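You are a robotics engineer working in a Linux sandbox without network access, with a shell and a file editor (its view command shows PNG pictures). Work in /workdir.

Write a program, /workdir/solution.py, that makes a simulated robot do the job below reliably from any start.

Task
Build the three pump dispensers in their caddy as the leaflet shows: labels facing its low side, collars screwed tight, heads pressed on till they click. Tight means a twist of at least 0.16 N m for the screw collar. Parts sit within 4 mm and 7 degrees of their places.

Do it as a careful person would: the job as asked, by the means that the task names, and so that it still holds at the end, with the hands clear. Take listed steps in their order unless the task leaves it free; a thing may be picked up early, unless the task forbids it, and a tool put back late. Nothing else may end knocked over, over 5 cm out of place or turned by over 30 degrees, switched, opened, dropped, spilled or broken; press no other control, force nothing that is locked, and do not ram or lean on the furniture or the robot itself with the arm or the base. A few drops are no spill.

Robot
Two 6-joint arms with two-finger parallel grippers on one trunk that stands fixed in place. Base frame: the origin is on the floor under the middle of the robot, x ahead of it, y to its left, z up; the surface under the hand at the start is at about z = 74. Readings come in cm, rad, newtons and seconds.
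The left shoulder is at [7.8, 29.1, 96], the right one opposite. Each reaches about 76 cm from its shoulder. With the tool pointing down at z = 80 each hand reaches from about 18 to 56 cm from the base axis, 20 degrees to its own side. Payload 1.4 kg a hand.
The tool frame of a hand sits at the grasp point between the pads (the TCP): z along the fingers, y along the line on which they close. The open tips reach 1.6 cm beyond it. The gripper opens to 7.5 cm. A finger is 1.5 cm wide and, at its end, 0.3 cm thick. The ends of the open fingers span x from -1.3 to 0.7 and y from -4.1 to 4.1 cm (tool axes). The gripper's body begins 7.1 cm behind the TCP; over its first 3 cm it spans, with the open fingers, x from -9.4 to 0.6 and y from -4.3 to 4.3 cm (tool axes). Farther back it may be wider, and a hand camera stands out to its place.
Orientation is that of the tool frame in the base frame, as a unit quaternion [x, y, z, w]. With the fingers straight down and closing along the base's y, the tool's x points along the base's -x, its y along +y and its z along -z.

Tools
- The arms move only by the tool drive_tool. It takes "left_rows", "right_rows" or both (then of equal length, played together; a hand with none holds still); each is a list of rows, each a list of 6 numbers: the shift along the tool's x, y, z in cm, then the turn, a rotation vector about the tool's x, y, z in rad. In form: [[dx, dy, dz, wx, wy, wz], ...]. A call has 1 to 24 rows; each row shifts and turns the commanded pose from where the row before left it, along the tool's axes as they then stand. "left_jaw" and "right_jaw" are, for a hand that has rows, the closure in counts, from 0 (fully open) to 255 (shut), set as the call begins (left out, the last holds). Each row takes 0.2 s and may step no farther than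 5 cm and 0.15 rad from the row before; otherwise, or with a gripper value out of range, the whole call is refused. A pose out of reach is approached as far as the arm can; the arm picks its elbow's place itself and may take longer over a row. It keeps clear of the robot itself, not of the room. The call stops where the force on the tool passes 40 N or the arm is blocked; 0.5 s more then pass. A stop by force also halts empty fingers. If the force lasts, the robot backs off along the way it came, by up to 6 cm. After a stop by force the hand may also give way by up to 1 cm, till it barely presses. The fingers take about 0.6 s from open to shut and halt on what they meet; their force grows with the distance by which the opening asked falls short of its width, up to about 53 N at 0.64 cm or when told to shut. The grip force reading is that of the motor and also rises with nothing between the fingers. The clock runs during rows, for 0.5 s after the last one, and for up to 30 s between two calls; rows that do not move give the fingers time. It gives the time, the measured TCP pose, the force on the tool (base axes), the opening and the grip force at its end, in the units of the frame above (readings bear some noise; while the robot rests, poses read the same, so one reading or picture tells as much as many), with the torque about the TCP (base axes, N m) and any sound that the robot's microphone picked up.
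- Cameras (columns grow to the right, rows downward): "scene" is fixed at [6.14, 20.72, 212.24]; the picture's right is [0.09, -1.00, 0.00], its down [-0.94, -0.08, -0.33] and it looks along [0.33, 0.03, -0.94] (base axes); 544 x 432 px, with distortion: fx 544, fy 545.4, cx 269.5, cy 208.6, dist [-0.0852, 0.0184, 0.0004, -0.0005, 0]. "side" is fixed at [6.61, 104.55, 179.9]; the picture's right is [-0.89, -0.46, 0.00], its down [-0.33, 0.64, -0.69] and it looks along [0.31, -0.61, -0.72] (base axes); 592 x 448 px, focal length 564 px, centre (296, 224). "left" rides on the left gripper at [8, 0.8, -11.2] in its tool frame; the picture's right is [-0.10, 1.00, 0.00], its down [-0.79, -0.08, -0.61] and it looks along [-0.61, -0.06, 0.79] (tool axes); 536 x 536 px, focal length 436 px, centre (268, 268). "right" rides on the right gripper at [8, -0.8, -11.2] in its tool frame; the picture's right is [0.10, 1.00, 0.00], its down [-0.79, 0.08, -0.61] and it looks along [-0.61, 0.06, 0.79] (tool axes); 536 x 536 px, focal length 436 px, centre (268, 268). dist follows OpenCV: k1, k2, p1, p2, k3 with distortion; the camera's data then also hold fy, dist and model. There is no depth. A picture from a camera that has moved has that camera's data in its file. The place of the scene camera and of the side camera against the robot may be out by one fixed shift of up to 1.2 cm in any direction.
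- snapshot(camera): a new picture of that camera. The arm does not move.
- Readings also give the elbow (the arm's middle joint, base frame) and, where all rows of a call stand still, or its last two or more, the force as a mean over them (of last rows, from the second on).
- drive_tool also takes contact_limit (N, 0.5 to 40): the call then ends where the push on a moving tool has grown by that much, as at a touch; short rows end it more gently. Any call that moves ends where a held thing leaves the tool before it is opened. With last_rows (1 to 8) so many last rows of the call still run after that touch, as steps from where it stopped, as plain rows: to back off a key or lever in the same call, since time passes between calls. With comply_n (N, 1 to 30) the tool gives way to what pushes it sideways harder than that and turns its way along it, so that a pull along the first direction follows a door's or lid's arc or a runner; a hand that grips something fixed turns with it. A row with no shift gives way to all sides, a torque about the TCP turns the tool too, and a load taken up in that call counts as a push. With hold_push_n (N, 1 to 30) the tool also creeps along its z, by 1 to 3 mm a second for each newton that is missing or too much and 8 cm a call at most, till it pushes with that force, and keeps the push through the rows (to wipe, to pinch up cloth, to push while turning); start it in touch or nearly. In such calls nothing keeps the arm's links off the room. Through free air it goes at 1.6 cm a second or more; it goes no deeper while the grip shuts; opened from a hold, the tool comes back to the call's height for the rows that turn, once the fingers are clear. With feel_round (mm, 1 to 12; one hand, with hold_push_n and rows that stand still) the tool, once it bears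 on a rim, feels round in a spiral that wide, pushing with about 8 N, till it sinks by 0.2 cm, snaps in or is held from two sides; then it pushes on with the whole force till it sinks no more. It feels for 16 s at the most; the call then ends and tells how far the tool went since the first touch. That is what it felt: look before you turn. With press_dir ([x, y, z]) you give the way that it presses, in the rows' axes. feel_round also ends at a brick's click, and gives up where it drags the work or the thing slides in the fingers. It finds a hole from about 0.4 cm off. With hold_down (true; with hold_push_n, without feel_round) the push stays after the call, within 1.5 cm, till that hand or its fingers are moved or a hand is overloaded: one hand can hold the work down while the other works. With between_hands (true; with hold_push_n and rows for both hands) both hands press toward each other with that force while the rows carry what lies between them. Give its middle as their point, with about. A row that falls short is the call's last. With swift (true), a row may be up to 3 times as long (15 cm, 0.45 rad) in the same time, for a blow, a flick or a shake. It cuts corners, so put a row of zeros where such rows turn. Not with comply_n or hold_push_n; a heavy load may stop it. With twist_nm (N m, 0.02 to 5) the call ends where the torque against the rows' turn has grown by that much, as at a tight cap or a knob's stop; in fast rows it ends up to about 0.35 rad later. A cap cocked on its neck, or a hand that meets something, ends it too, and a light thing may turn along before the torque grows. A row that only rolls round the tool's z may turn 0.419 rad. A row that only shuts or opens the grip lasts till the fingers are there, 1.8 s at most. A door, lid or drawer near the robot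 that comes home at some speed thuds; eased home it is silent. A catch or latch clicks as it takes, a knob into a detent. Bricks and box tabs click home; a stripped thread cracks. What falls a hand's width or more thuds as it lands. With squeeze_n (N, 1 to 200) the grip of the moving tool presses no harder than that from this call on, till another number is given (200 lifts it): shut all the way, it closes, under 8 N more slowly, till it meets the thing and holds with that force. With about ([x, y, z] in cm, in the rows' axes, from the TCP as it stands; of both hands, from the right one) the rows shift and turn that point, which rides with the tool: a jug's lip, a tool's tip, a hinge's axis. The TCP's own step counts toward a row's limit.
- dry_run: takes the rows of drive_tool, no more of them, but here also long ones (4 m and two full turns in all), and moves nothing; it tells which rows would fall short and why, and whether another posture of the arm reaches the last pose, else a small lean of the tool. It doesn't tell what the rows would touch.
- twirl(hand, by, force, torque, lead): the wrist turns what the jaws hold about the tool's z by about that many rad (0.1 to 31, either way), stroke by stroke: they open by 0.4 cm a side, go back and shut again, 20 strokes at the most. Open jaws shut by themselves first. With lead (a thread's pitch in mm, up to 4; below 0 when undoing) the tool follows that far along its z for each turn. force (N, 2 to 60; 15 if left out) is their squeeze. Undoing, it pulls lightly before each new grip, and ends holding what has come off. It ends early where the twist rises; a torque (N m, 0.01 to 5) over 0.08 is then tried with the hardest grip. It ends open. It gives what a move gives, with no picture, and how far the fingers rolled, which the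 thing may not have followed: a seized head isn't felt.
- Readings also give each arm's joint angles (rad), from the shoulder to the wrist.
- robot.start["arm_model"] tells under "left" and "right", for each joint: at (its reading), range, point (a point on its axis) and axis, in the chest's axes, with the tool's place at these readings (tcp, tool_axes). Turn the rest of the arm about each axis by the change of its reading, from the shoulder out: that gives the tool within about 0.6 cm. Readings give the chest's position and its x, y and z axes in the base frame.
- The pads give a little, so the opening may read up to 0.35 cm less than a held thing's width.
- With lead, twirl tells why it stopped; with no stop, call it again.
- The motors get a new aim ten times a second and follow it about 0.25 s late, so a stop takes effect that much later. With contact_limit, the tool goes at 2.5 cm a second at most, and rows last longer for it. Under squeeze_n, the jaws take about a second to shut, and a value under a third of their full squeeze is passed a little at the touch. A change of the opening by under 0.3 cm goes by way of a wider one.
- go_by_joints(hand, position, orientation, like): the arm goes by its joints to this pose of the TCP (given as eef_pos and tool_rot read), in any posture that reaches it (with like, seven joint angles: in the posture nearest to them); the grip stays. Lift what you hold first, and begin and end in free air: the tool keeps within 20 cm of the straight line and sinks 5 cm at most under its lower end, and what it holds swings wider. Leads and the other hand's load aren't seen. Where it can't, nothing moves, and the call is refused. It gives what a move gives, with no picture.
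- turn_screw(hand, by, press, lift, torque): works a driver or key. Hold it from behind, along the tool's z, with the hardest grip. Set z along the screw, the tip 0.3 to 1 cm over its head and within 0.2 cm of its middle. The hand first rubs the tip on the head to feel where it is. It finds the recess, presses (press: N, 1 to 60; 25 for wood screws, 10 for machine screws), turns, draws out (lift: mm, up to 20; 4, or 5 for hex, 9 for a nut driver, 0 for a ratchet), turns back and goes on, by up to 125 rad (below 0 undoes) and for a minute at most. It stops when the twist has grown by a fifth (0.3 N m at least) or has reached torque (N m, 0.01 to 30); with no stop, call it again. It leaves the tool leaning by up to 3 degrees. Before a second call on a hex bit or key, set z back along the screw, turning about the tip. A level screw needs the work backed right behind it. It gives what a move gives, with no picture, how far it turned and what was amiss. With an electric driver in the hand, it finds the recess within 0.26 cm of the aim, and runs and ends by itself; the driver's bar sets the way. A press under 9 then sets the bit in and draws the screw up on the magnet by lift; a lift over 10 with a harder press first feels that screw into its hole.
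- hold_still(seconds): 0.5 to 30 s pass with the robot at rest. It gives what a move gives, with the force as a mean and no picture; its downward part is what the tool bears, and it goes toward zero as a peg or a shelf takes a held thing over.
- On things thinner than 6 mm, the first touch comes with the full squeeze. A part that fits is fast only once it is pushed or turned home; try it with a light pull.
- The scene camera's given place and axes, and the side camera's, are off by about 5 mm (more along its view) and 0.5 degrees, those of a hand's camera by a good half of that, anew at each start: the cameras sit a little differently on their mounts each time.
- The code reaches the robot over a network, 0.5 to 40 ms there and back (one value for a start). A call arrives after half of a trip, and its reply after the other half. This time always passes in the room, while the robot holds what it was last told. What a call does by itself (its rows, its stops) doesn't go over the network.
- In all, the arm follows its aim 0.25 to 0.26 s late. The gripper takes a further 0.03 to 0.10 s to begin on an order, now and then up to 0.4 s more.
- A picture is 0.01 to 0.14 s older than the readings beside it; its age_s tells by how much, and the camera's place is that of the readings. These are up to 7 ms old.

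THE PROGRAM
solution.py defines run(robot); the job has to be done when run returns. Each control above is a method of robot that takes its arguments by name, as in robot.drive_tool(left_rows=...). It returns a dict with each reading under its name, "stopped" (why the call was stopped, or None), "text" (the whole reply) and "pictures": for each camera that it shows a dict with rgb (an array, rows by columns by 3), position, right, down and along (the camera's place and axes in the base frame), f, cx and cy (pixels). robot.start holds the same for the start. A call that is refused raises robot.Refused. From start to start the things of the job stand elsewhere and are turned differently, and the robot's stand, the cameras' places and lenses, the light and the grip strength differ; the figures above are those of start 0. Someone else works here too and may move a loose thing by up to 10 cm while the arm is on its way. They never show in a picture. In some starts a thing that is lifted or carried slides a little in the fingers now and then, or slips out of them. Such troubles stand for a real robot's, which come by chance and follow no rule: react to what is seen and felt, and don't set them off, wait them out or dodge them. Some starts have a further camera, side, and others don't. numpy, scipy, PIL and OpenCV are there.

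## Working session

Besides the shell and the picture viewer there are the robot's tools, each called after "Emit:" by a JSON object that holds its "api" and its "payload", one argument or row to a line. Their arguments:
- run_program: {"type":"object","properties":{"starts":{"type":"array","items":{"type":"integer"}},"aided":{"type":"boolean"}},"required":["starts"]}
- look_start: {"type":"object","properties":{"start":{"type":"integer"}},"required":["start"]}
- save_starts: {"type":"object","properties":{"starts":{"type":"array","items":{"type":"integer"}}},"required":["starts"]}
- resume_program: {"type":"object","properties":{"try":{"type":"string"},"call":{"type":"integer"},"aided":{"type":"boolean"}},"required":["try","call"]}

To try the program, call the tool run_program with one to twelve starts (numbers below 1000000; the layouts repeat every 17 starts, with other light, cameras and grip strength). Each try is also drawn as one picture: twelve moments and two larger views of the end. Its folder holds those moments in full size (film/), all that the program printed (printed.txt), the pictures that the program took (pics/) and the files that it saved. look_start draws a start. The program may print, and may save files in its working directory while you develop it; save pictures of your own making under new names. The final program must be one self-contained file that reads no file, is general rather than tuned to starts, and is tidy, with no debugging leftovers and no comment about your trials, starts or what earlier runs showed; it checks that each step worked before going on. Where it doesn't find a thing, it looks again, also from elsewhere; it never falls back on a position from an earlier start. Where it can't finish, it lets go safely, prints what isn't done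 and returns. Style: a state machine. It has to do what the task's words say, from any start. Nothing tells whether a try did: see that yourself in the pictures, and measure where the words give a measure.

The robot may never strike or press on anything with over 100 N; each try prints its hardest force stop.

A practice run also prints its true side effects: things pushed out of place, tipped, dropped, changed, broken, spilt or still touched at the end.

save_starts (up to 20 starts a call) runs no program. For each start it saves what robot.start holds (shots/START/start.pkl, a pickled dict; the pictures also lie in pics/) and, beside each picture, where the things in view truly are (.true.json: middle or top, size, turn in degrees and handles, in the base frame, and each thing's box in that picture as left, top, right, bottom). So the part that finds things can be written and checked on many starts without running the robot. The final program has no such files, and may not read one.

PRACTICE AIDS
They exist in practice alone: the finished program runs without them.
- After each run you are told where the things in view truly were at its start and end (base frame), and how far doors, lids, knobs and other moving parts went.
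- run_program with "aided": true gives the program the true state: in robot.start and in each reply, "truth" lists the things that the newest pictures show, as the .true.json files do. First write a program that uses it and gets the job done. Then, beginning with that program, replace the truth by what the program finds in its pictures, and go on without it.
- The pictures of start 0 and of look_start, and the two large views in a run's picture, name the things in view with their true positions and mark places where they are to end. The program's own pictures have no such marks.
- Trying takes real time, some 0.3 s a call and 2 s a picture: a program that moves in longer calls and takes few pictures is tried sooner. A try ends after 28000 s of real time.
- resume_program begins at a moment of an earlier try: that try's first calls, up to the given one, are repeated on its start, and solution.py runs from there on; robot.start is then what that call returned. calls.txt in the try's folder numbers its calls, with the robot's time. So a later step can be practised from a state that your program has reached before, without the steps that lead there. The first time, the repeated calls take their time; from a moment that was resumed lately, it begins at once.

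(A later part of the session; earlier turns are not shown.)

```bash
cd /workdir; cat src/p5_world.py
```

```text
# ------------------------------------------------------------------------------------- world

KINDS = ('green', 'blue', 'seal', 'caddy', 'brown', 'rack', 'collar', 'head', 'pump', 'leaflet')
ON_TABLE = spread(1., .01, .001, .2)


class Sighting:
    """The part of a thing's outline that a picture should show."""

    def __init__(self, thing, points, normals, share):
        self.thing, self.points, self.normals, self.share = thing, points, normals, share


class Scenery:
    """Bodies and arms as they stand before one camera, to tell what hides what."""

    def __init__(self, view, bodies, balls, x):
        self.view = view
        self.pieces = [(body, piece, T) for body in bodies for T in [body.at(x)]
                       for piece in body.shape.pieces]
        self.middles = np.array([apply(T, piece.middle) for _, piece, T in self.pieces]) - view.p
        self.radii = np.array([piece.radius for _, piece, _ in self.pieces]) + .12
        self.balls = np.vstack([centres for centres, _ in balls]) - view.p
        self.ball_radii = np.concatenate([radii for _, radii in balls])

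    def mask(self, border):
        """Pixels that show the bodies, the arms or the picture's rim."""
        view = self.view
        mask = np.ones(view.size[::-1], np.float32)
        mask[1:-1, 1:-1] = 0
        for _, piece, T in self.pieces:
            corners = apply(T, piece.points)
            if view.depth(corners).min() > .5:
                pixels = np.clip(view.project(corners), -9999, 9999).astype(np.int32)
                cv2.fillConvexPoly(mask, cv2.convexHull(pixels), 1)
        for centre, radius in zip(self.balls + view.p, self.ball_radii):
            if view.depth(centre) > radius:
                pixel = tuple(int(v) for v in view.project(centre))
                cv2.circle(mask, pixel, int(radius * view.scale(centre)), 1, -1)
        return cv2.dilate(mask, np.ones((2 * border + 1,) * 2))

    def hides(self, points, colour, owner=None):
        """Which points lie out of view, behind another body or before one of their own colour."""
        rays = points - self.view.p
        lengths = (rays * rays).sum(1)[:, None]
        along = np.clip(rays @ self.balls.T / lengths, 0, 1)
        miss = (self.balls ** 2).sum(1) - 2 * along * (rays @ self.balls.T) + along ** 2 * lengths
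        bad = (miss < self.ball_radii ** 2).any(1) | ~self.view.inside(self.view.project(points))
        miss = (self.middles ** 2).sum(1) - np.maximum(rays @ self.middles.T, 0) ** 2 / lengths
        for k in np.flatnonzero((miss < self.radii ** 2).any(0)):
            body, piece, T = self.pieces[k]
            if body is not owner:
                entry = piece.hit((self.view.p - T[:3, 3]) @ T[:3, :3], rays @ T[:3, :3], .12)
                bad |= entry < (np.inf if body.shape.colour == colour else 1)
        return bad


class Study:
    """Fits the outlines of all known things to one picture."""

    def __init__(self, world, name, picture):
        self.world, self.picture, self.camera = world, picture, world.cameras[name]
        self.x, self.P = world.belief.x, world.belief.P
        self.qualities, self.shares = {}, {}
        self.photo = Photo(picture['rgb'], self.table_colour(name))

    @property
    def view(self):
        return View(self.picture, self.camera.at(self.x))

    @property
    def bodies(self):
        return self.world.bodies(self.camera)

    def scenery(self, bodies):
        arms = [tool for tool in self.world.tools.values() if tool is not self.camera.parent]
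        return Scenery(self.view, bodies, [tool.balls for tool in arms], self.x)

    def table_colour(self, name):
        """The commonest colour where the picture should show the table round the parts."""
        view = self.view
        columns, rows = grid(np.arange(4, view.size[0], 10), np.arange(4, view.size[1], 10))
        spots = view.on_level(np.c_[columns, rows], TABLE)
        anchors = [t.p for t in self.world.things if t.located and t.root() is t]
        near = norm(spots[:, None] - np.array(anchors or [(42, 5, TABLE), (42, 40, TABLE)]), axis=2)
        use = (near.min(1) < 20) & (self.scenery(self.bodies).mask(3)[rows, columns] == 0)
        if use.sum() > 40 or name not in self.world.table_colours:
            pixels = self.picture['rgb'][rows, columns]
            self.world.table_colours[name] = commonest_colour(pixels[use] if use.any() else pixels)
        return self.world.table_colours[name]

    def sight(self, things):
        view, scenery, sightings = self.view, self.scenery(self.bodies), []
        for thing in things:
            T = thing.at(self.x)
            middle = apply(T, thing.shape.middle)
            scale = view.scale(middle)
            if view.depth(middle) < 3 or not view.inside(view.project(middle),
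                                                         -1.5 * thing.shape.radius * scale):
                continue
            points, normals = outline(thing.shape, T, view, np.clip(.12 * scale, 1., 3.))
            shown = ~scenery.hides(apply(T, points), thing.shape.colour, thing)
            if thing.kind == 'finger':
                shown &= points[:, 2] > -4.5
            if shown.sum() >= min(40, max(12, .35 * len(shown))):
                sightings.append(Sighting(thing, points[shown], normals[shown], shown.mean()))
        return sightings

    def measure(self, sighting):
        """View, Jacobian, points in the base frame and slopes of a sighting at the present state."""
        (T, J), (eye, J_eye) = sighting.thing.frame(self.x), self.camera.frame(self.x)
        view, points = View(self.picture, eye), apply(T, sighting.points)
        return view, J - J_eye, points, view.slopes(points, sighting.normals)

    def roughly(self, sighting, blocked):
        """Searches for an outline as far off as it may be, and moves the state toward it."""
        thing = sighting.thing
        view, J, points, _ = self.measure(sighting)
        middle = points.mean(0)
        rows = view.slopes(np.array([middle, middle]), np.eye(2))
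        slack = 1.5 + .15 * view.scale(middle)
        doubt = rows @ J @ self.P @ J.T @ rows.T + slack ** 2 * np.eye(2)
        window = min(3.5 * math.sqrt(np.linalg.eigvalsh(doubt)[1]), 90)
        shifts, scores = self.photo.search(thing.shape.colour, view.project(points), sighting.normals,
                                           window, 0 * blocked if thing.kind == 'finger' else blocked)
        odds = np.einsum('ij,jk,ik->i', shifts, np.linalg.inv(doubt), shifts)
        best = (scores - .008 * odds).argmax()
        if scores[best] < .25:
            return False
        strengths, ways = np.linalg.eigh(sighting.normals.T @ sighting.normals / len(points))
        weights = np.minimum(4 * strengths, 1) ** 2 / (slack + window / 14) ** 2
        evidence = Evidence([(J, ways.T @ rows, ways.T @ shifts[best], weights)])
        self.x, self.P = evidence.fuse(self.x, self.P, self.x)
        return True

    def finely(self, sightings, reaches):
        """One round of the fit to the edges, from the state that was known before the picture."""
        groups, scales = [], []
        for sighting, reach in zip(sightings, reaches):
            view, J, points, rows = self.measure(sighting)
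            errors, clear = self.photo.edges(sighting.thing.shape.colour, view.project(points),
                                             sighting.normals, reach)
            noise = math.hypot(.4, .03 * view.scale(points.mean(0)))
            agreeing = (clear > .3) & (abs(errors) < 2 * noise)
            self.qualities[sighting.thing] = agreeing.mean()
            groups.append((J, rows, errors, clear * min(1., 30 / len(points)) / noise ** 2))
            scales.append(max(.6 * reach, 2 * noise))
        around = self.x
        for narrowing in (1., .7, .5):
            weighed = []
            for (J, rows, errors, weights), scale in zip(groups, scales):
                left = (errors - rows @ (J @ (self.x - around))) / (narrowing * scale)
                weighed.append((J, rows, errors, weights / (1 + left ** 2) ** 2))
            self.x, self.P = Evidence(weighed).fuse(self.world.belief.x, self.world.belief.P, around)

    def match(self):
        """Fits all that the picture should show."""
        belief, tool = self.world.belief, self.camera.parent
        self.x, self.P, self.qualities = belief.x, belief.P, {}
        hand = [tool.palm, *tool.fingers.values()] if tool else []
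        things = [t for t in self.world.things if t.located and t.kind != 'leaflet']
        if tool and tool.opening > 1.5 and not any(t.parent is tool for t in things):
            things = hand[1:] + things
        blocked = self.scenery(hand or [self.world.trunk]).mask(3)
        expected = self.sight(things)
        self.shares = {s.thing: s.share for s in expected}
        found = [s.thing for s in expected if self.roughly(s, blocked)]
        for _ in range(3):
            sightings = self.sight(found)
            if not sightings:
                break
            reaches = []
            for sighting in sightings:
                _, J, _, rows = self.measure(sighting)
                doubt = np.einsum('ij,jk,ik->i', rows, J @ self.P @ J.T, rows).max()
                reaches.append(np.clip(2 * math.sqrt(doubt), 4, 12))
            while max(reaches) > 4:
                self.finely(sightings, reaches)
                reaches = np.maximum(.6 * np.array(reaches), 4)
            self.finely(sightings, reaches)
            sightings = self.sight(found) or sightings
            self.qualities = {}
            for _ in range(2):
                self.finely(sightings, [2.5] * len(sightings))
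            found = [s.thing for s in sightings if self.qualities[s.thing] > .35]
            if len(found) == len(sightings):
                return
        if not found:
            self.x, self.P, self.qualities = belief.x, belief.P, {}

    # ---- things that aren't where they were, or were never seen

    def settle(self, shape, T, scenery):
        """Fits a shape that stands on the table by itself. Gives its quality and its pose."""
        view, quality = self.view, 0.
        scale = view.scale(T[:3, 3])
        for reach in np.maximum(np.array([.5, .2, 0]) * scale, 2):
            points, normals = outline(shape, T, view, np.clip(.15 * scale, 1., 4.))
            points = apply(T, points)
            shown = ~scenery.hides(points, shape.colour)
            if shown.sum() < max(12, .45 * len(shown)):
                return 0., T
            points, normals, share = points[shown], normals[shown], shown.mean()
            pixels = view.project(points)
            errors, clear = self.photo.edges(shape.colour, pixels, normals, reach)
            rows = view.slopes(points, normals) @ twist_rows(EYE, T[:3, 3])[:, [0, 1, 5]]
            weights = clear / (1 + (errors / (.6 * reach)) ** 2) ** 2
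            step = np.linalg.solve((rows.T * weights) @ rows + np.diag([1, 1, 20.]),
                                   rows.T @ (weights * errors))
            T = standing(T[:3, 3] + (*step[:2], 0), yaw_of(T) + step[2])
            noise = math.hypot(.4, .03 * scale)
            agreeing = clear * np.exp(-((errors - rows @ step) / (2 * noise)) ** 2)
            ground = sample(self.photo.map('table'), pixels + normals * (2.5 + .4 * scale)).mean()
            quality = agreeing.mean() * ramp(ground, .05, .25) * ramp(share, 0, .7)
        return quality, T

    def identify(self, kinds, pixel, scenery, blocked):
        """The kind and pose that best explain a patch of colour. Gives (quality, kind, pose)."""
        view, results = self.view, [(0., None, None)]
        for kind in kinds:
            shape, guesses = SHAPES[kind], []
            centre = view.on_level(pixel, TABLE + shape.middle[2])
            if not 15 < norm(centre[:2]) < 115:
                continue
            window = (.5 + .35 * shape.radius) * view.scale(centre)
            for yaw in np.arange(0, shape.period or .1, math.pi / 12):
                T = standing(centre, yaw) @ shift(-shape.middle)
                T[2, 3] = TABLE
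                points, normals = outline(shape, T, view, 1 + window / 14)
                if len(points):
                    shifts, scores = self.photo.search(shape.colour, view.project(apply(T, points)),
                                                       normals, window, blocked)
                    moved = view.on_level(pixel + shifts[scores.argmax()], centre[2]) - centre
                    guesses.append((scores.max(), shift(moved) @ T))
            guesses.sort(key=lambda guess: -guess[0])
            starts = [T for score, T in guesses[:2] if score > .25]
            starts += [T @ standing((0, 0, 0), math.pi) for T in starts[:1] if kind == 'caddy']
            for T in starts:
                quality, T = self.settle(shape, T, scenery)
                results.append((quality, kind, T))
        return max(results, key=lambda result: result[0])

    def discover(self):
        """Looks for parts on the table that the fit doesn't explain. Tells if it placed any."""
        view, world, changed = self.view, self.world, False
        kept = {t for t in self.bodies if t.root() is not t or t.fitted
                or t.kind in ('leaflet', 'trunk') or self.qualities.get(t, 0) > .8}
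        for kinds in (('green',), ('blue',), ('caddy',), ('rack',), ('brown',), ('seal',),
                      ('collar', 'head')):
            if all(t in kept for t in world.things if t.kind in kinds):
                continue
            scenery = self.scenery([b for b in self.bodies if b in kept
                                    or b.kind not in kinds and self.qualities.get(b, 0) > .5])
            blocked = scenery.mask(1)
            shape = SHAPES[kinds[0]]
            mask = ((self.photo.map(shape.colour) > .5) & (blocked == 0)).astype(np.uint8)
            mask = cv2.morphologyEx(mask, cv2.MORPH_CLOSE, np.ones((3, 3)))
            _, _, stats, pixels = cv2.connectedComponentsWithStats(mask)
            for area, pixel in sorted(zip(stats[1:, 4], pixels[1:]), key=lambda blob: -blob[0])[:16]:
                size = shape.radius * view.scale(view.on_level(pixel, TABLE + shape.middle[2]))
                if size < 3.5 or not .2 < area / size ** 2 < 6:
                    continue
                quality, kind, T = self.identify(kinds, pixel, scenery, blocked)
                thing = quality > .5 and world.owner(kind, T, kept, self.qualities)
                if thing and quality > self.qualities.get(thing, 0) + .05 and (
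                        not thing.located or self.qualities.get(thing, 0) < .5
                        or gap(thing.T, T)[1] > .4 and thing.shape.period > 2):
                    world.stand(thing, T)
                    self.x[thing.cells], self.qualities[thing], changed = 0, quality, True
                if thing:
                    kept.add(thing)
        return changed

    def find_leaflet(self):
        """The leaflet is the board of paper whose lower edges border on the table."""
        view, table = self.view, self.photo.map('table')
        rise = np.array([0, .507, .862])
        marks = [((x, 0, 0), rise, (0, -1.5, 0)) for x in np.linspace(-20, 20, 14)]
        marks += [(side * 21.2 * EYE[0] + up * rise, -side * EYE[0], 1.8 * side * EYE[0])
                  for side in (1, -1) for up in (1, 3, 5, 7, 9, 11, 13)]
        edge, inward, outward = (np.array(column, float) for column in zip(*marks))
        paper = cv2.dilate(cv2.blur(self.photo.map('paper'), (3, 3)), np.ones((3, 3)))
        x, y = grid(np.arange(0, 100.), np.arange(-60, 100.))
        spots = np.c_[x, y, 0 * x + TABLE][np.hypot(x, y) > 50]
        pixels = view.project(spots)[None]
        rim = np.prod([sample(cv2.blur(m, (9, 9)), pixels)[0] for m in (paper, table)], 0)
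        spots, best = spots[(rim > .1) & view.inside(pixels[0])], (0, None)
        for yaw in np.radians(np.arange(-170, -9, 3)) if len(spots) else ():
            inner, outer = (view.project(spots[:, None] + points @ turn(2, yaw).T)
                            for points in (edge + inward, edge + outward))
            found = sample(paper, inner) * sample(table, outer) * view.inside(outer)
            scores = found[:, :14].mean(1) * found[:, 14:].mean(1)
            if scores.max() > best[0]:
                best = scores.max(), standing(spots[scores.argmax()], yaw)
        return best


class World:
    """All that is known of the room."""

    def __init__(self, robot):
        self.robot, self.belief = robot, Belief()
        self.tools = {side: Tool(self.belief, side) for side in SIDES}
        self.things = [Thing(self.belief, kind) for kind in KINDS
                       for _ in range(3 if kind in ('seal', 'pump', 'collar', 'head') else 1)]
        self.trunk = Thing(self.belief, 'trunk', TRUNK)
        self.trunk.located = True
        self.cameras, self.table_colours, self.leaflet_score = {}, {}, .25
        for name, picture in robot.start['pictures'].items():
            axes = np.array([picture['right'], picture['down'], picture['along']], float).T
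            left, _, right = np.linalg.svd(axes)
            T, parent = pose(left @ right, picture['position']), self.tools.get(name)
            if parent:
                T = inverse(read_pose(robot.start, name)) @ T
            deviations = [.35, .2, .4, .006, .006, .006] if parent else [.9] * 3 + [.01] * 3
            self.cameras[name] = Node(self.belief, parent, T, np.array(deviations))

    def all(self, kind):
        return [t for t in self.things if t.kind == kind]

    def one(self, kind):
        return self.all(kind)[0]

    def bodies(self, camera):
        """All that may hide something from this camera."""
        hands = [b for tool in self.tools.values() for b in (tool.palm, *tool.fingers.values())]
        lenses = [tool.lens for tool in self.tools.values() if tool is not camera.parent]
        return [t for t in self.things if t.located] + hands + lenses + [self.trunk]

    def owner(self, kind, T, taken, qualities):
        """Which thing of this kind most likely is the one seen at T."""
        def rank(thing):
            if not thing.located:
                return 20
            away = norm(thing.p - T[:3, 3])
            if away > 2.5 and qualities.get(thing, 0) > .5:
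                return math.inf
            return away if away < 2.5 or thing.doubted else 20 + away if away < 13 else math.inf
        free = [t for t in self.all(kind) if t not in taken and rank(t) < math.inf]
        return min(free, key=rank, default=None)

    def stand(self, thing, T):
        """Takes a thing to stand on the table at T, in place of whatever was thought there."""
        for other in self.things:
            if other.located and other.root() is other and norm(other.p - T[:3, 3]) < 1.8:
                other.located = False
        thing.put(None, T, ON_TABLE)
        if thing.kind == 'rack':
            for pump, x in zip(self.all('pump'), RACK_HOLES):
                if not pump.located:
                    pump.put(thing, shift((x, 0, RACK_TOP)), spread(.08, .02, .008, 0))

    def look(self, name, picture=None, seek=True):
        """Takes a picture and learns from it. Gives the quality of fit of the things that it shows."""
        picture = picture or self.robot.snapshot(camera=name)['pictures'][name]
        study = Study(self, name, picture)
        study.match()
        for thing, share in study.shares.items():
            quality = study.qualities.get(thing, 0)
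            if quality > .5 or share > .6:
                thing.doubted = bool(quality < .35)
        if seek and name not in SIDES and self.leaflet_score < .5:
            score, T = study.find_leaflet()
            if score > self.leaflet_score:
                self.leaflet_score = score
                self.one('leaflet').put(None, T, np.zeros(6))
        if seek and study.discover():
            study.match()
        self.belief.x, self.belief.P = study.x, study.P
        return study.qualities


def read_pose(reply, side):
    R = Rotation.from_quat(reply[side + '_tool_rot']).as_matrix()
    return pose(R, reply[side + '_eef_pos'])


def read_joints(reply, side):
    return np.delete(np.array(reply[side + '_joint angles'], float), 2)
```

```bash
cd /workdir; cat src/p6_motion.py
```

```text
# ------------------------------------------------------------------------------------ motion

SCATTER = np.array([1.5, 2.5, 5, 4, 1.5, 3]) * 1e-3
LEVERS = np.array([55., 55, 50, 27, 22, 14])
SUBSETS = np.array(list(itertools.product((0., 1.), repeat=6)))
FAR = 6.
FINGER_BALLS = np.array([
    (.1, .15, 1.2, .35), (0, .3, .3, .5), (-1, .3, .3, .5), (0, .4, -.8, .55), (-1.3, .4, -.8, .6),
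    (-2.3, .4, -1.2, .6), (-.2, .7, -2.3, .8), (-1.7, .7, -2.3, .8), (-3.2, .6, -2.6, .8),
    (-.5, 1.1, -4, 1.1), (-2.5, 1.1, -4, 1.1), (-4.6, 1, -4.3, 1.1), (-.8, 1.4, -6, 1.4),
    (-3.2, 1.4, -6, 1.4), (-5.6, 1.4, -6, 1.4), (-8, 1.4, -6.3, 1.4)])
PALM_BALLS = np.array([(x, y, -8.3, 1.9) for x in (-8, -4.4, -.8) for y in (-3, 0, 3)]
                      + [(-4.4, 0, -12, 3.2), (2, 0, -12.3, 1.8), (5.3, 0, -12.3, 1.8),
                         (9, 0, -12, 2.7)])


def shape_balls(shape, T):
    """Rows of centre and radius of balls that roughly fill a shape at T."""
    balls = []
    for piece in shape.pieces:
        long = piece.half.argmax()
        radius = max(.5, 1.15 * np.delete(piece.half, long).max())
        span = max(0., piece.half[long] - .7 * radius)
        for along in np.linspace(-span, span, 1 + min(5, math.ceil(2 * span / radius))):
            balls.append((*apply(T, piece.middle + along * EYE[long]), radius))
    return np.array(balls)


def hand_balls(opening, loads=()):
    """Balls of the hand and of loads (shape, pose), in the tool's frame."""
    finger = FINGER_BALLS + (0, opening / 2, 0, 0)
    return np.vstack([finger, finger * (1, -1, 1, 1), PALM_BALLS,
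                      *(shape_balls(shape, T) for shape, T in loads)])


def within_limits(q, margin=.04):
    return np.all((q > LOWEST + margin) & (q < HIGHEST - margin), -1)


def ball_gaps(centres, radii, others, other_radii):
    """Least gap between two sets of balls, for each posture."""
    squares = ((centres ** 2).sum(-1)[..., :, None] + (others ** 2).sum(-1)[..., None, :]
               - 2 * centres @ np.swapaxes(others, -1, -2))
    return (np.sqrt(abs(squares)) - radii[:, None] - other_radii).min((-1, -2))


class Room:
    """What one arm has to keep clear of."""

    def __init__(self, arm, ignore=(), other_arm=True):
        self.tool, world = arm.tool, arm.world
        self.blocks = [(piece, inverse(T), apply(T, piece.middle), 1.5 * (thing is world.trunk))
                       for thing in [*world.things, world.trunk]
                       if thing.located and thing.root() is not self.tool and thing not in ignore
                       for T in [thing.T] for piece in thing.shape.blocks]
        self.other = None
        if other_arm:
            hand = hand_balls(arm.other.tool.opening)
            centres, radii = arm.other.tool.balls
            self.other = (np.vstack([centres, apply(arm.other.tool.T, hand[:, :3])]),
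                          np.r_[radii, hand[:, 3]])

    def clearance(self, q, hand, table=True):
        """Least gap, up to FAR, for postures (n, 6) and the hand's balls. Below 0: they touch."""
        gaps = np.full(len(q), -FAR)
        valid = within_limits(q)
        if not valid.any():
            return gaps
        T = self.tool.pose_at(q[valid])
        arm, arm_radii = self.tool.arm_balls(q[valid])
        outer = hand[:, :3] @ np.swapaxes(T[:, :3, :3], 1, 2) + T[:, None, :3, 3]
        centres, radii = np.hstack([arm[:, 2:], outer]), np.r_[arm_radii[2:], hand[:, 3]]
        points, sizes = centres.reshape(-1, 3), np.tile(radii, len(T))
        free = np.minimum(points[:, 2] - TABLE - sizes if table else sizes + FAR, FAR)
        squares = (points ** 2).sum(1)
        for piece, back, middle, bonus in self.blocks:
            near = np.flatnonzero(squares - 2 * points @ middle + middle @ middle
                                  < (piece.radius + FAR + 4) ** 2)
            if len(near):
                free[near] = np.minimum(free[near], piece.distance(apply(back, points[near]))
                                        - sizes[near] + bonus)
        free = free.reshape(len(T), -1).min(1)
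        if self.other:
            free = np.minimum(free, ball_gaps(centres, radii, *self.other) - 1)
        own = ball_gaps(outer, hand[:, 3], arm[:, :11], arm_radii[:11])
        gaps[valid] = np.where(own < 0, np.minimum(own, free), free)
        return gaps


class Route:
    """Searches for a way between two postures by straight legs in the joints' space."""

    def __init__(self, arm, goal, margin, steady):
        self.tool, self.random, self.margin, self.steady = arm.tool, arm.random, margin, steady
        self.room, self.hand = Room(arm), arm.balls()
        self.ends = np.array([arm.tool.q, goal])
        self.poses = self.tool.pose_at(self.ends)
        self.gaps = self.room.clearance(self.ends, self.hand)

    def allows(self, q):
        """The margin holds everywhere but near the two ends, where the gap may only grow."""
        T = self.tool.pose_at(q)
        away = norm(T[:, None, :3, 3] - self.poses[:, :3, 3], axis=2)
        needed = np.minimum((self.gaps - .2 + .2 * away).min(1), self.margin)
        allowed = self.room.clearance(q, self.hand) >= needed
        if self.steady:
            up = self.poses[:, 2, :3]
            allowed &= (T[:, 2, :3] @ up.T).max(1) > min(.9, up[0] @ up[1])
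        return allowed

    def joins(self, a, b):
        shares = np.linspace(0, 1, 3 + int(norm((b - a) * LEVERS) / 1.3))[1:-1, None]
        return self.allows(a + shares * (b - a)).all()

    def stops(self, count):
        """Free postures on the way, the shortest detours first."""
        random, (start, goal) = self.random, self.ends
        shares = np.clip(random.uniform(-.3, 1.3, (count, 1)), 0, 1)
        sizes = random.uniform(.1, 1, (count, 1))
        middles = start + shares * (goal - start)
        T = self.tool.pose_at(middles)
        T[:, :3, 3] += sizes * (random.normal(0, 10, (count, 3)) + 18 * UP)
        q = np.vstack([self.tool.joints_for(T), middles + sizes * random.normal(0, .5, (count, 6))])
        q = q[within_limits(q)]
        q = q[self.allows(q)]
        return q[np.argsort(norm((q[:, None] - self.ends) * LEVERS, axis=2).sum(1))]

    def find(self):
        start, goal = self.ends
        if self.joins(start, goal):
            return [goal]
        outward, inward = [], []
        stops = self.stops(400)
        for q in [*stops[:90:3], *stops[90::8]]:
            first, last = self.joins(start, q), self.joins(q, goal)
            if first and last:
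                return [q, goal]
            outward += [q] * bool(first)
            inward += [q] * bool(last)
        pairs = list(itertools.product(outward, inward))
        for k in self.random.permutation(len(pairs))[:120]:
            if self.joins(*pairs[k]):
                return [*pairs[k], goal]
        raise Setback('found no free way for the %s arm' % self.tool.side)


class Arm:
    """Drives one hand. It keeps the commanded posture and learns how far the joints trail it."""

    def __init__(self, world, side):
        self.world, self.side, self.tool = world, side, world.tools[side]
        self.random = np.random.default_rng(0)
        self.other = self.reply = None
        self.aim, self.adrift = read_joints(world.robot.start, side), False
        self.trail = np.c_[np.zeros(6), FRICTION]
        self.trail_doubt = np.tile(np.diag([.004, .003]) ** 2, (6, 1, 1))

    @property
    def load(self):
        return next((t for t in self.world.things if t.located and t.parent is self.tool), None)

    @property
    def force(self):
        return np.array(self.reply[self.side + '_force'])

    def balls(self):
        loads = [(self.load.shape, self.load.local())] if self.load else []
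        return hand_balls(self.tool.opening, loads)

    def read(self, reply):
        self.reply, q = reply, read_joints(reply, self.side)
        self.tool.update(q, self.aim - q, reply[self.side + '_opening'])

    def command(self, aims, **options):
        """Plays commanded postures, one to a row. Gives the reason if the robot stopped."""
        steps = []
        for aim in aims:
            before = steps[-1] if steps else self.aim
            distance, angle = gap(*forward(self.tool.sign, np.array([before, aim])))
            count = 1 + int(max(distance / 4.5, angle / .135))
            steps += [before + (aim - before) * (k + 1) / count for k in range(count)]
        for first in range(0, len(steps), 24):
            part = np.clip([self.aim, *steps[first:first + 24]], LOWEST + .003, HIGHEST - .003)
            T = forward(self.tool.sign, np.vstack([self.aim, part[1:]]))
            moves = inverse(T[:-1]) @ T[1:]
            rows = np.c_[moves[:, :3, 3], rotvec(moves[:, :3, :3])]
            reply = self.world.robot.drive_tool(**{self.side + '_rows': rows.tolist()}, **options)
            self.aim = read_joints(reply, self.side) if reply['stopped'] else part[-1]
            self.read(reply)
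            self.other.read(reply)
            if reply['stopped']:
                self.adrift = True
                return reply['stopped']
        return None

    def lead(self, path):
        """Commands for a path, each joint ahead by as much as it trails, and the ways they go."""
        last, aims, ways = self.tool.q, [self.aim], np.zeros(6)
        for q in path:
            moving = abs(q - last) > 6e-4
            ways, last = np.where(moving, np.sign(q - last), ways), np.where(moving, q, last)
            aims.append(np.where(moving, q + self.trail[:, 0] + ways * self.trail[:, 1], aims[-1]))
        return aims[1:] + aims[-1:], ways

    def follow(self, path):
        """Goes along postures through free air."""
        start = self.tool.q
        for _ in range(3):
            aims, ways = self.lead(path)
            stopped = self.command(aims)
            if not stopped:
                return self.learn(ways, norm(self.tool.q - start))
            if norm(self.force) > 8:
                break
            path = path[norm((np.array(path) - self.tool.q) * LEVERS, axis=1).argmin():]
        raise Setback('the %s arm was stopped: %s' % (self.side, stopped))

    def work(self, path):
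        """Goes along postures in touch with something."""
        return self.command(self.lead(path)[0])

    def learn(self, ways, travel):
        """Kalman filter for each joint's sag and friction, from how far it trailed in free air."""
        lag = self.aim - self.tool.q
        self.trail_doubt += np.diag([.001 + .003 * min(travel, 1), .0003]) ** 2
        for j in np.flatnonzero(ways):
            row, doubt = np.array([1, ways[j]]), self.trail_doubt[j]
            gain = doubt @ row / (row @ doubt @ row + SCATTER[j] ** 2)
            self.trail[j] += gain * np.clip(lag[j] - row @ self.trail[j], -.012, .012)
            doubt -= np.outer(gain, row @ doubt)
        if (abs(lag) > 2 * FRICTION + .04).any():
            self.relax()
            raise Setback('the %s arm is held back' % self.side)

    def relax(self):
        """Takes the load off the joints."""
        self.command([self.tool.q + self.trail[:, 0]])

    def jaws(self, opening, squeeze=200):
        counts = np.interp(opening, (0, .99, 2.19, 4., 5.7, 7.5), (255, 220, 180, 120, 60, 0))
        self.command([self.aim] * 2, **{self.side + '_jaw': int(counts)}, squeeze_n=squeeze)

    def regain(self):
        """After a stop the commanded pose isn't known: this sets it anew. Needs free air."""
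        T = forward(self.tool.sign, self.tool.q)
        reply = self.world.robot.go_by_joints(
            hand=self.side, position=T[:3, 3].tolist(),
            orientation=Rotation.from_matrix(T[:3, :3]).as_quat().tolist(),
            like=np.insert(self.tool.q, 2, 0).tolist())
        self.aim, self.adrift = self.tool.q, False
        self.read(reply)

    def travel(self, goal, margin=2.):
        """Goes round all obstacles to a posture."""
        if self.adrift:
            self.regain()
        stops = Route(self, goal, margin + 2 * self.tool.doubt(), bool(self.load)).find()
        path = []
        for a, b in zip([self.tool.q, *stops], stops):
            count = 1 + int(norm((b - a) * LEVERS) / (3.5 if self.load else 5.))
            shares = np.linspace(0, 1, count + 1)[1:]
            path += [a + share * (b - a) for share in (shares + np.sin(shares * math.pi / 2) ** 2) / 2]
        self.follow(path)

    def line(self, goal, step):
        """Postures along the straight way to a pose."""
        start = self.tool.T
        distance, angle = gap(start, goal)
        shares = np.linspace(0, 1, 2 + int(max(distance, 25 * angle) / step))[1:]
        path = self.tool.joints_for(np.array([blend(start, goal, share) for share in shares]))
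        if not within_limits(path, .003).all():
            raise Setback('a pose is out of reach of the %s arm' % self.side)
        return path

    def glide(self, goal, step=1.5):
        self.follow(self.line(goal, step))

    def step_toward(self, goal, point, slack):
        """The move of some joints that should leave the least error, and the error as it is now.

        point is in the tool's frame. slack holds the errors that count as 1: its shifts and turns.
        """
        T = self.tool.T
        error = np.r_[apply(goal, point) - apply(T, point), rotvec(goal[:3, :3] @ T[:3, :3].T)]
        error, J = error / slack, self.tool.twists(apply(T, point)) / slack[:, None]
        A = J * SUBSETS[:, None]
        moves = np.linalg.solve(np.swapaxes(A, 1, 2) @ A + 20 * np.eye(6), (error @ A)[..., None])
        left = ((error - (A @ moves)[..., 0]) ** 2).sum(1) + ((A * SCATTER) ** 2).sum((1, 2))
        return moves[1 + left[1:].argmin(), :, 0], norm(error)

    def settle(self, goal, point, slack, tries=7):
        """Creeps up on a pose. Gives the error that is left, as a multiple of the slack."""
        for attempt in range(tries + 1):
            move, error = self.step_toward(goal, point, slack)
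            if error < 1 + .08 * attempt or attempt == tries:
                return error
            self.follow([self.tool.q + share * move for share in (.6, 1)])

    def strain(self, point, push, twist=0.):
        """By how much the joints give way when that point pushes down and twists."""
        J = self.tool.twists(point)
        return (twist * J[5] - push * J[2] / 100) / STIFFNESS
```

```bash
cd /workdir; cat src/p7_plans.py src/p8_task.py dev/hooks.py dev/x1.py
```

```text
# ------------------------------------------------------------------------------------- plans

class Part(NamedTuple):
    """How a kind of part is held and fitted. Heights are along its own axis."""
    floor: float    # the fingertips stay above this height
    width: float    # width between the fingers
    squeeze: float
    lift: float     # rise that frees it from where it stands
    seat: float     # height of its place above the bottom of the bottle
    entry: float    # height above its place at which it may first touch
    push: float


PARTS = {
    **{colour: Part(10.55, 2.42, 45, 3., 0., 3.4, 5) for colour in COLOURS},
    'seal': Part(.5, 2.42, 15, 2., 11.4, .8, 4),
    'pump': Part(.45, 1.49, 30, 12.5, 12.65, 11.15, 10),
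    'collar': Part(.5, 3.18, 30, 2., 10.85, 5.8, 4),
    'head': Part(.45, 2.4, 45, 2., 15.3, 1.3, 25),
}
PAD = np.array([0, 0, .9])
HEADINGS = np.radians(np.arange(0, 360, 10))
TILTS = np.radians(np.arange(-60, 81, 5))
SPARE = 2.4


def grips(kind, headings, tilts):
    """Poses of the tool in the frame of a part."""
    R = tool_axes(headings, tilts)
    height = PARTS[kind].floor + .55 * np.cos(tilts) + .56 * abs(np.sin(tilts))
    return pose(R, np.multiply.outer(height, UP) - R @ PAD)


def raised(T, height):
    return shift(height * UP) @ T


def withdrawn(T):
    """The pose from which the hand comes to a grip, and to which it leaves."""
    return raised(T, 1.5) @ shift((0, 0, -4))


def awkwardness(room, poses, opening):
    """Cost of each column of tool poses: infinite if one of them is out of reach or not free."""
    hand = hand_balls(opening)
    hand[:, 3] -= ramp(hand[:, 2], -4, -1)
    q = room.tool.joints_for(np.array(poses))
    cost = np.where(within_limits(q, .06).all(0), 0., np.inf)
    for postures in q:
        rows = np.flatnonzero(np.isfinite(cost))
        gaps = room.clearance(postures[rows], hand)
        cramped = ramp(np.minimum(postures[rows] - LOWEST, HIGHEST - postures[rows]), .35, 0)
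        here = (cramped ** 2).sum(1) + ramp(postures[rows, 2], .9, .3) + ramp(gaps, 2.5, .8) ** 2
        cost[rows] = np.where(gaps > .8, np.maximum(cost[rows], here), np.inf)
    return cost


class Plan(NamedTuple):
    """One carry: the arm's grip on a part, and the turn about the upright of the part at its goal."""
    cost: float
    arm: Arm
    part: Thing
    grip: np.ndarray
    yaw: float


def pick_costs(arm, part):
    """Cost of taking a part where it is, for each heading and tilt."""
    headings, tilts = grid(HEADINGS, TILTS)
    T, spec = part.T @ grips(part.kind, headings, tilts), PARTS[part.kind]
    cost = awkwardness(Room(arm, other_arm=False), [T, withdrawn(T), raised(T, spec.lift)],
                       spec.width + SPARE)
    if part.kind == 'head':
        cost += np.where(abs(np.sin(headings)) > .6, 1 - abs(np.sin(headings)), np.inf)
    return cost.reshape(len(HEADINGS), -1)


def place_costs(arm, part, goal):
    """Cost of fitting a part at a goal, for each heading and tilt."""
    headings, tilts = grid(HEADINGS, TILTS)
    T, spec = goal @ grips(part.kind, headings, tilts), PARTS[part.kind]
    cost = awkwardness(Room(arm, [part], False), [T, withdrawn(T), raised(T, spec.entry + 2.5)],
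                       spec.width + 1.6)
    return (cost + 3 * (tilts - .1) ** 2).reshape(len(HEADINGS), -1)


def best_carry(arm, part, picks, places):
    """The cheapest grip that serves both at the start and at the goal."""
    count = len(HEADINGS)
    turns = {'head': [0], **{colour: [0, count // 2] for colour in COLOURS}}.get(part.kind,
                                                                               range(count))
    costs = np.array([picks + np.roll(places, -k, 0) for k in turns])
    k, heading, tilt = np.unravel_index(costs.argmin(), costs.shape)
    return Plan(costs.min(), arm, part, grips(part.kind, HEADINGS[heading], TILTS[tilt]),
                HEADINGS[turns[k]])


def viewpoints(arm, target, distance):
    """Free postures from which the arm's camera shows a point, with their costs, best first."""
    tool, camera = arm.tool, arm.world.cameras[arm.side].local()
    outward = math.atan2(*(target - base_of(tool.sign))[1::-1])
    turns, tilts, ranges = grid(np.arange(-1.8, 1.9, .3), np.arange(-.7, .8, .2),
                                distance * np.array([1, 1.25, 1.6, 2.1]))
    R = tool_axes(outward + turns, tilts)
    ray = camera[:3, :3] @ [0, -.24, .97]
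    rays = R @ ray
    q = tool.joints_for(pose(R, target - ranges[:, None] * rays - R @ camera[:3, 3]))
    cost = (ranges / distance + 2 * ramp(rays[:, 2], -.75, -.2)
            + norm((q - tool.q) * LEVERS, axis=1) / 150)
    free = (Room(arm).clearance(q, arm.balls()) > min(3 + 2 * tool.doubt(), FAR - .1))
    order = [k for k in np.argsort(cost) if free[k] and rays[k, 2] < -.15]
    return q[order], cost[order]


def best_view(arm, points, distance, owner=None):
    """Cost and posture of the arm's best view of some points."""
    world, best = arm.world, (np.inf, None)
    camera = world.cameras[arm.side]
    bodies = [b for b in world.bodies(camera) if b.root() is not arm.tool]
    scenery = None
    for q, cost in list(zip(*viewpoints(arm, points.mean(0), distance)))[:60]:
        if cost > best[0]:
            break
        view = View(world.robot.start['pictures'][arm.side], arm.tool.pose_at(q) @ camera.local())
        scenery = Scenery(view, bodies, [arm.other.tool.balls], world.belief.x)
        cost += 5 * scenery.hides(points, None, owner).mean()
        if cost < best[0]:
            best = cost, q
    return best


def rest_posture():
    """The arm folded up over the side of the robot."""
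    q = backward(1, pose(tool_axes(0., .2), base_of(1) + (25, 0, 12)))
    return q + (-2.1, 0, 0, 0, 0, 0)


# -------------------------------------------------------------------------------------- task

IN_HAND = np.array([.15, .02, .12, .01, .03, .02])


class Job:
    """One part of the leaflet's list and the pocket that it belongs to."""

    def __init__(self, kind, pocket):
        self.kind, self.pocket, self.spec = kind, pocket, PARTS[kind]
        self.part, self.setbacks = None, 0

    def __str__(self):
        colour = COLOURS[self.pocket]
        return colour + ' bottle' if self.kind == colour else '%s of the %s bottle' % (self.kind, colour)


class Builder:
    """The state machine. Each state is a method that gives the next one."""

    def __init__(self, robot):
        self.world = world = World(robot)
        self.arms = [Arm(world, side) for side in SIDES]
        for arm, other in zip(self.arms, self.arms[::-1]):
            arm.other = other
            arm.read(robot.start)
        self.caddy = world.one('caddy')
        self.jobs = [Job(kind or colour, pocket) for kind in (None, 'seal', 'pump', 'collar', 'head')
                     for pocket, colour in enumerate(COLOURS)]
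        self.job = self.plan = None
        self.state = self.begin

    def run(self):
        while self.state:
            self.state = self.state()

    def rest(self, arm):
        if norm(arm.tool.q - rest_posture()) > .2:
            arm.travel(rest_posture())

    def inspect(self, thing, distance=28, seek=False):
        """Looks at a thing with the hand that sees it best. Gives the quality of its fit."""
        points = apply(thing.T, np.vstack([piece.points[::7] for piece in thing.shape.pieces]))
        (cost, q), arm = min(((best_view(arm, points, distance, thing), arm) for arm in self.arms),
                             key=lambda offer: offer[0][0])
        if q is None:
            return 0.
        arm.travel(q)
        return self.world.look(arm.side, seek=seek).get(thing, 0.)

    def goal(self):
        """Where the part of the job belongs."""
        job = self.job
        place = self.caddy.T @ shift((POCKETS[job.pocket], 0, CADDY_FLOOR))
        if job.kind not in COLOURS:
            bottle = self.world.one(COLOURS[job.pocket])
            place[:3, 3] = apply(bottle.T, job.spec.seat * UP)
        return place

    def begin(self):
        pictures = self.world.robot.start['pictures']
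        for name in sorted(pictures):
            self.world.look(name, pictures[name], seek=name not in SIDES)
        return self.survey

    def survey(self):
        world = self.world
        for arm in self.arms:
            self.rest(arm)
        for name in world.cameras:
            if name not in SIDES:
                world.look(name)
        for thing in (self.caddy, world.one('rack'), *map(world.one, COLOURS)):
            if thing.located:
                self.inspect(thing, 34, True)
        return self.choose

    def choose(self):
        self.job = job = next((job for job in self.jobs if not job.part), None)
        if not job:
            return None
        parts = [t for t in self.world.all(job.kind) if t.located and not t.fitted]
        plans = [best_carry(arm, part, pick_costs(arm, part), place_costs(arm, part, self.goal()))
                 for arm in self.arms for part in parts]
        self.plan = min(plans, key=lambda plan: plan.cost)
        if not np.isfinite(self.plan.cost):
            raise Setback('no grip')
        return self.fetch

    def fetch(self):
        _, arm, part, grip, _ = self.plan
        spec, tool, world = PARTS[part.kind], arm.tool, self.world
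        self.rest(arm.other)
        arm.jaws(spec.width + SPARE)
        arm.travel(tool.joints_for(withdrawn(part.T @ grip)))
        world.look(arm.side, seek=False)
        near = part.T @ grip @ shift((0, 0, -1.5))
        arm.glide(near)
        arm.settle(near, PAD, spread(.3, .5, .03, .05), 2)
        world.look(arm.side, seek=False)
        arm.glide(part.T @ grip, .7)
        arm.settle(part.T @ grip, PAD, spread(.13, .13, .025, .05))
        arm.jaws(0, spec.squeeze)
        held = inverse(tool.T) @ part.T
        held[1, 3] -= apply(held, spec.floor * UP)[1]
        part.put(tool, held, IN_HAND)
        arm.glide(raised(tool.T, spec.lift), 1.)
        world.look(arm.side, seek=False)
        return self.align

    def carried_to(self, height):
        """The tool's pose that puts the part in the hand at a height over its place."""
        return raised(self.goal(), height) @ standing((0, 0, 0), self.plan.yaw) @ inverse(self.plan.part.local())

    def align(self):
        _, arm, part, _, _ = self.plan
        spec, tool, world = self.job.spec, arm.tool, self.world
        arm.travel(tool.joints_for(self.carried_to(spec.entry + 2.5)))
        world.look(arm.side, seek=False)
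        lowest = min(piece.points[:, 2].min() for piece in part.shape.pieces)
        slack = spread(.07, .25, .02, .03 if part.shape.period else .3)
        arm.glide(self.carried_to(spec.entry + .7), .8)
        arm.settle(self.carried_to(spec.entry + .7), apply(part.local(), lowest * UP), 2 * slack, 2)
        world.look(arm.side, seek=False)
        arm.settle(self.carried_to(spec.entry + .4), apply(part.local(), lowest * UP), slack)
        return self.seat

    def seat(self):
        _, arm, part, _, _ = self.plan
        spec, tool, world = self.job.spec, arm.tool, self.world
        path = arm.line(self.carried_to(0), .4)
        arm.work(path)
        arm.work([path[-1] + share * arm.strain(part.p, spec.push) for share in (.3, .6, 1)])
        return self.release

    def release(self):
        _, arm, part, _, _ = self.plan
        spec, tool, world = self.job.spec, arm.tool, self.world
        arm.relax()
        parent = self.caddy if part.kind in COLOURS else world.one(COLOURS[self.job.pocket])
        part.attach(parent, spread(.15, .15, .02, .04))
        part.fitted, self.job.part = True, part
        arm.jaws(spec.width + 1.6)
        arm.glide(withdrawn(tool.T))
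        world.look(arm.side, seek=False)
        return self.choose


def run(robot):
    Builder(robot).run()


# ================================================================ development hooks
import os, pickle, time, traceback, sys, gzip
np.set_printoptions(precision=2, suppress=True, linewidth=200)
_KIND = {'neck seal': 'seal', 'screw collar': 'collar', 'pump head': 'head', 'caddy': 'caddy', 'pump': 'pump', **{c + ' bottle': c for c in COLOURS}}
class _D: log = None; n = 0; looks = 0; truth = None; t = 0; replies = []; t0 = time.time(); builder = None; overlays = True
def say(*a):
    print('[%d %.0fs]' % (_D.n, time.time() - _D.t0), *a, file=_D.log, flush=True)
class Proxy:
    def __init__(s, robot): s.robot = robot; s.start = robot.start; s.Refused = robot.Refused
    def __getstate__(s): return dict(start=s.start)
    def __getattr__(s, name):
        if name.startswith('__') or name == 'robot': raise AttributeError(name)
        def call(**k):
            r = getattr(s.robot, name)(**k); _D.n += 1
            _D.truth = r.get('truth', _D.truth)
            pics = {c: {**p, 'rgb': cv2.imencode('.png', p['rgb'])[1]} for c, p in (r.get('pictures') or {}).items()}
            pickle.dump((name, k, {**r, 'pictures': pics}), _D.rec); _D.rec.flush()
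            if name != 'snapshot':
                odd = [l for l in r['text'].split('\n') if not l.startswith(('left', 'right', 't:', 'chest', 'truth', 'stops so far'))]
                if odd or r['stopped']: say('TEXT', r['stopped'], odd)
            return r
        return call
def true_parts():
    out = []
    for t in _D.truth or []:
        if t['name'] in _KIND: out.append((_KIND[t['name']], np.array(t['centre'], float), t.get('yaw', 0), t.get('tilt', 0)))
    return out
_MID = {'seal': (0, 0, .64), 'pump': (0, 0, -3.6), 'caddy': (0, 0, 3.1), 'collar': (0, 0, 1.1), 'head': (0, -1.55, 1.1)}
def versus(t):
    c = apply(t.T, _MID.get(t.kind, (0, 0, 6.1))); o = [a for a in true_parts() if a[0] == t.kind]
    if not o: return '%s %s' % (t.kind, c)
    k, p, yaw, tilt = min(o, key=lambda a: norm(a[1] - c))
    return '%s true %s yaw %s tilt %s err %s dyaw %.1f lean %.1f' % (t.kind, p, yaw, tilt, c - p, math.degrees(wrap(yaw_of(t.T) - math.radians(yaw), t.shape.period or 1e-9)), math.degrees(lean_of(t.T)))
def overlay(world, name, pic):
    st = Study(world, name, pic); im = pic['rgb'][:, :, ::-1].copy(); v = st.view
    for s in st.sight([t for t in world.things if t.located]):
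        u = v.project(apply(s.thing.T, s.points)); e, c = st.photo.edges(s.thing.shape.colour, u, s.normals, 2.5)
        for a, ee, cc in zip(np.round(u).astype(int), e, c):
            if 0 <= a[1] < im.shape[0] and 0 <= a[0] < im.shape[1]: im[a[1], a[0]] = (0, 255, 0) if cc > .3 and abs(ee) < 1.5 else (0, 0, 255)
    return im
_look = World.look
def look(self, name, picture=None, *a, **k):
    picture = picture or self.robot.snapshot(camera=name)['pictures'][name]
    t0 = time.process_time(); q = _look(self, name, picture, *a, **k)
    say('look', name, '%.1fs' % (time.process_time() - t0), ' '.join('%s%.2f' % (t.kind[:3], v) for t, v in q.items()))
    b = _D.builder
    if b and b.plan and _D.truth:
        say('     ', versus(b.plan.part))
        if b.job and b.state.__name__ not in ('fetch',): say('     ', versus(b.caddy if b.job.kind in COLOURS else self.one(COLOURS[b.job.pocket])))
    if _D.overlays:
        t0 = time.process_time()
        im = overlay(self, name, picture); cv2.putText(im, '%d %s' % (_D.n, b.state.__name__ if b else ''), (4, 16), 0, .55, (255, 0, 255), 2)
        cv2.imwrite('o%04d_%s.jpg' % (_D.n, name), im, [cv2.IMWRITE_JPEG_QUALITY, 92])
    return q
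World.look = look
_settle = Arm.settle
def settle(self, goal, point, slack, *a, **k):
    n = _D.n; e = _settle(self, goal, point, slack, *a, **k)
    say('  settle %d calls err %.2f' % (_D.n - n, e), apply(self.tool.T, point) - apply(goal, point)); return e
Arm.settle = settle
_jaws = Arm.jaws
def jaws(self, *a, **k):
    r = _jaws(self, *a, **k); say('  jaws', a, self.tool.opening, self.reply[self.side + '_grip_force']); return r
Arm.jaws = jaws
def status(arm, tag=''):
    r = arm.reply; b = _D.builder
    say('  st', tag, 'F', r.get(arm.side + '_mean force', r[arm.side + '_force']), 'M', r[arm.side + '_moment'], 'lag', np.round(1e3 * (arm.aim - arm.tool.q)).astype(int), 'open', arm.tool.opening, 'part-goal', b.plan.part.p - b.goal()[:3, 3] if b.plan and b.job else '')
_work = Arm.work
def work(self, path, *a, **k):
    r = _work(self, path, *a, **k); status(self); return r
Arm.work = work
def checkpoint(b):
    with gzip.open('c%04d_%s.pkl' % (_D.n, b.state.__name__), 'wb', 1) as f:
        start = b.world.robot.start
        b.world.robot.start = {**start, 'pictures': {c: {**p, 'rgb': np.zeros_like(p['rgb'])} for c, p in start['pictures'].items()}}
        pickle.dump(b, f); b.world.robot.start = start
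class _U(pickle.Unpickler):
    def find_class(s, m, n): return globals()[n] if n in globals() and not m.startswith(('numpy', 'builtins', 'scipy')) else super().find_class(m, n)
def restore(path, robot):
    b = _U(gzip.open(path)).load(); b.world.robot.robot = robot; b.world.robot.Refused = robot.Refused
    _D.n = int(os.path.basename(path)[1:5]); return b
def _register():
    import types
    if __name__ not in sys.modules or getattr(sys.modules[__name__], 'Builder', None) is not Builder:
        m = types.ModuleType(__name__); m.__dict__.update(globals()); sys.modules[__name__] = m
def traced(b):
    state = b.state
    try: checkpoint(b)
    except Exception as e: say('no checkpoint', repr(e))
    say('==', state.__name__, b.job or '', *((b.plan.arm.side, 'cost %.2f tilt %.0f' % (b.plan.cost, math.degrees(math.acos(-b.plan.grip[2, 2]))), b.plan.part.p) if state.__name__ == 'fetch' else ()))
RESUME = None
def stop_at(b): return False
def run(robot):
    _register(); _D.log = open('log.txt', 'w'); _D.rec = open('rec.pkl', 'wb'); _D.truth = robot.start.get('truth'); _D.t0 = time.time()
    pickle.dump(dict(robot.start), _D.rec)
    try:
        b = _D.builder = restore(RESUME, robot) if RESUME else Builder(Proxy(robot))
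        while b.state and not stop_at(b):
            traced(b)
            b.step() if hasattr(b, 'step') else setattr(b, 'state', b.state())
    except Exception:
        say(traceback.format_exc()); print(traceback.format_exc()[-400:])
    try: checkpoint(b)
    except Exception: pass
    say('END cpu %.0f' % time.process_time())
RESUME='/workdir/runs/009_start12/c0170_align.pkl'
PARTS['collar']=Part(.5, 3.18, 30, 2., 11.6, 5.05, 4)
def stop_at(b):
    return False
def seat(self):
    _, arm, part, grip, _ = self.plan;tool=arm.tool;w=self.world;bottle=w.one('green')
    self.job.spec=PARTS[part.kind]
    if part.kind=='head':
        path = arm.line(self.carried_to(.8), .3)
        for k in range(0,len(path),2): arm.work(path[k:k+2]);say(versus(part))
        for f in (2,5,8,12,16,20,25,30,35):
            q=tool.joints_for(self.carried_to(min(.8,part.p[2]-self.goal()[2,3])))
            if arm.work([q + share * arm.strain(part.p, f) for share in (1, 1)]):break
            say(f,versus(part))
        return self.release
    path = arm.line(self.carried_to(0), .5)
    arm.work([*path,path[-1] + arm.strain(part.p, 3)]);say(versus(part))
    tilt=math.atan2(-grip[2,0],-grip[2,2]);out=math.atan2(*(bottle.p-base_of(tool.sign))[1::-1])
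    hi,lo=out+1.25,out-1.25
    at=lambda h,z:shift((*bottle.p[:2],z))@grips('collar',h,tilt+0*np.array(h))
    head=lambda:out+wrap(math.atan2(-tool.T[0,1],tool.T[1,1])-out)
    turned=0;Mz=lambda:arm.reply['left_moment'][2];z0=part.p[2]
    def tell():say('   turned %.2f'%turned,versus(part),versus(bottle),versus(self.caddy))
    h=head();push=3;step=3
    while turned<16:
        if h<lo+.02:
            z=z0-.3*turned/6.283
            arm.relax();part.attach(bottle,spread(.05,.1,.02,0));arm.jaws(4.6)
            arm.follow(tool.joints_for(at(np.linspace(head(),hi,18)[1:],z)));arm.settle(at(hi,z),PAD,spread(.2,.2,.04,.2),3)
            arm.jaws(0,25);part.attach(tool,IN_HAND);h=hi
        step=min(h-lo,max(11.9-turned,.15)) if push==3 else .04
        hh=np.linspace(h,h-step,2+int(step/.14))[1:];q=tool.joints_for(at(hh,z0-.3*turned/6.283))
        h0=head();arm.command(arm.lead(q+arm.strain(part.p,push))[0],**({'twist_nm':.2} if step>.2 else {}));status(arm);h-=step;turned+=h0-head();tell()
        if Mz()>.15:push=12
        if Mz()>.33:break
    arm.relax();status(arm);tell()
    bottle.loosen(spread(.1,0,0,.12));self.caddy.loosen(spread(.3,0,0,.03));w.look('left',seek=False)
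    for _ in range(2):
        e=wrap(yaw_of(self.caddy.T)-yaw_of(bottle.T),math.pi/2);say('yaw error',e)
        arm.work(tool.joints_for(at(head()+e*np.array([.5,1]),part.p[2])));tell()
        bottle.loosen(spread(.1,0,0,.12));w.look('left',seek=False)
    return self.release
Builder.seat=seat
```

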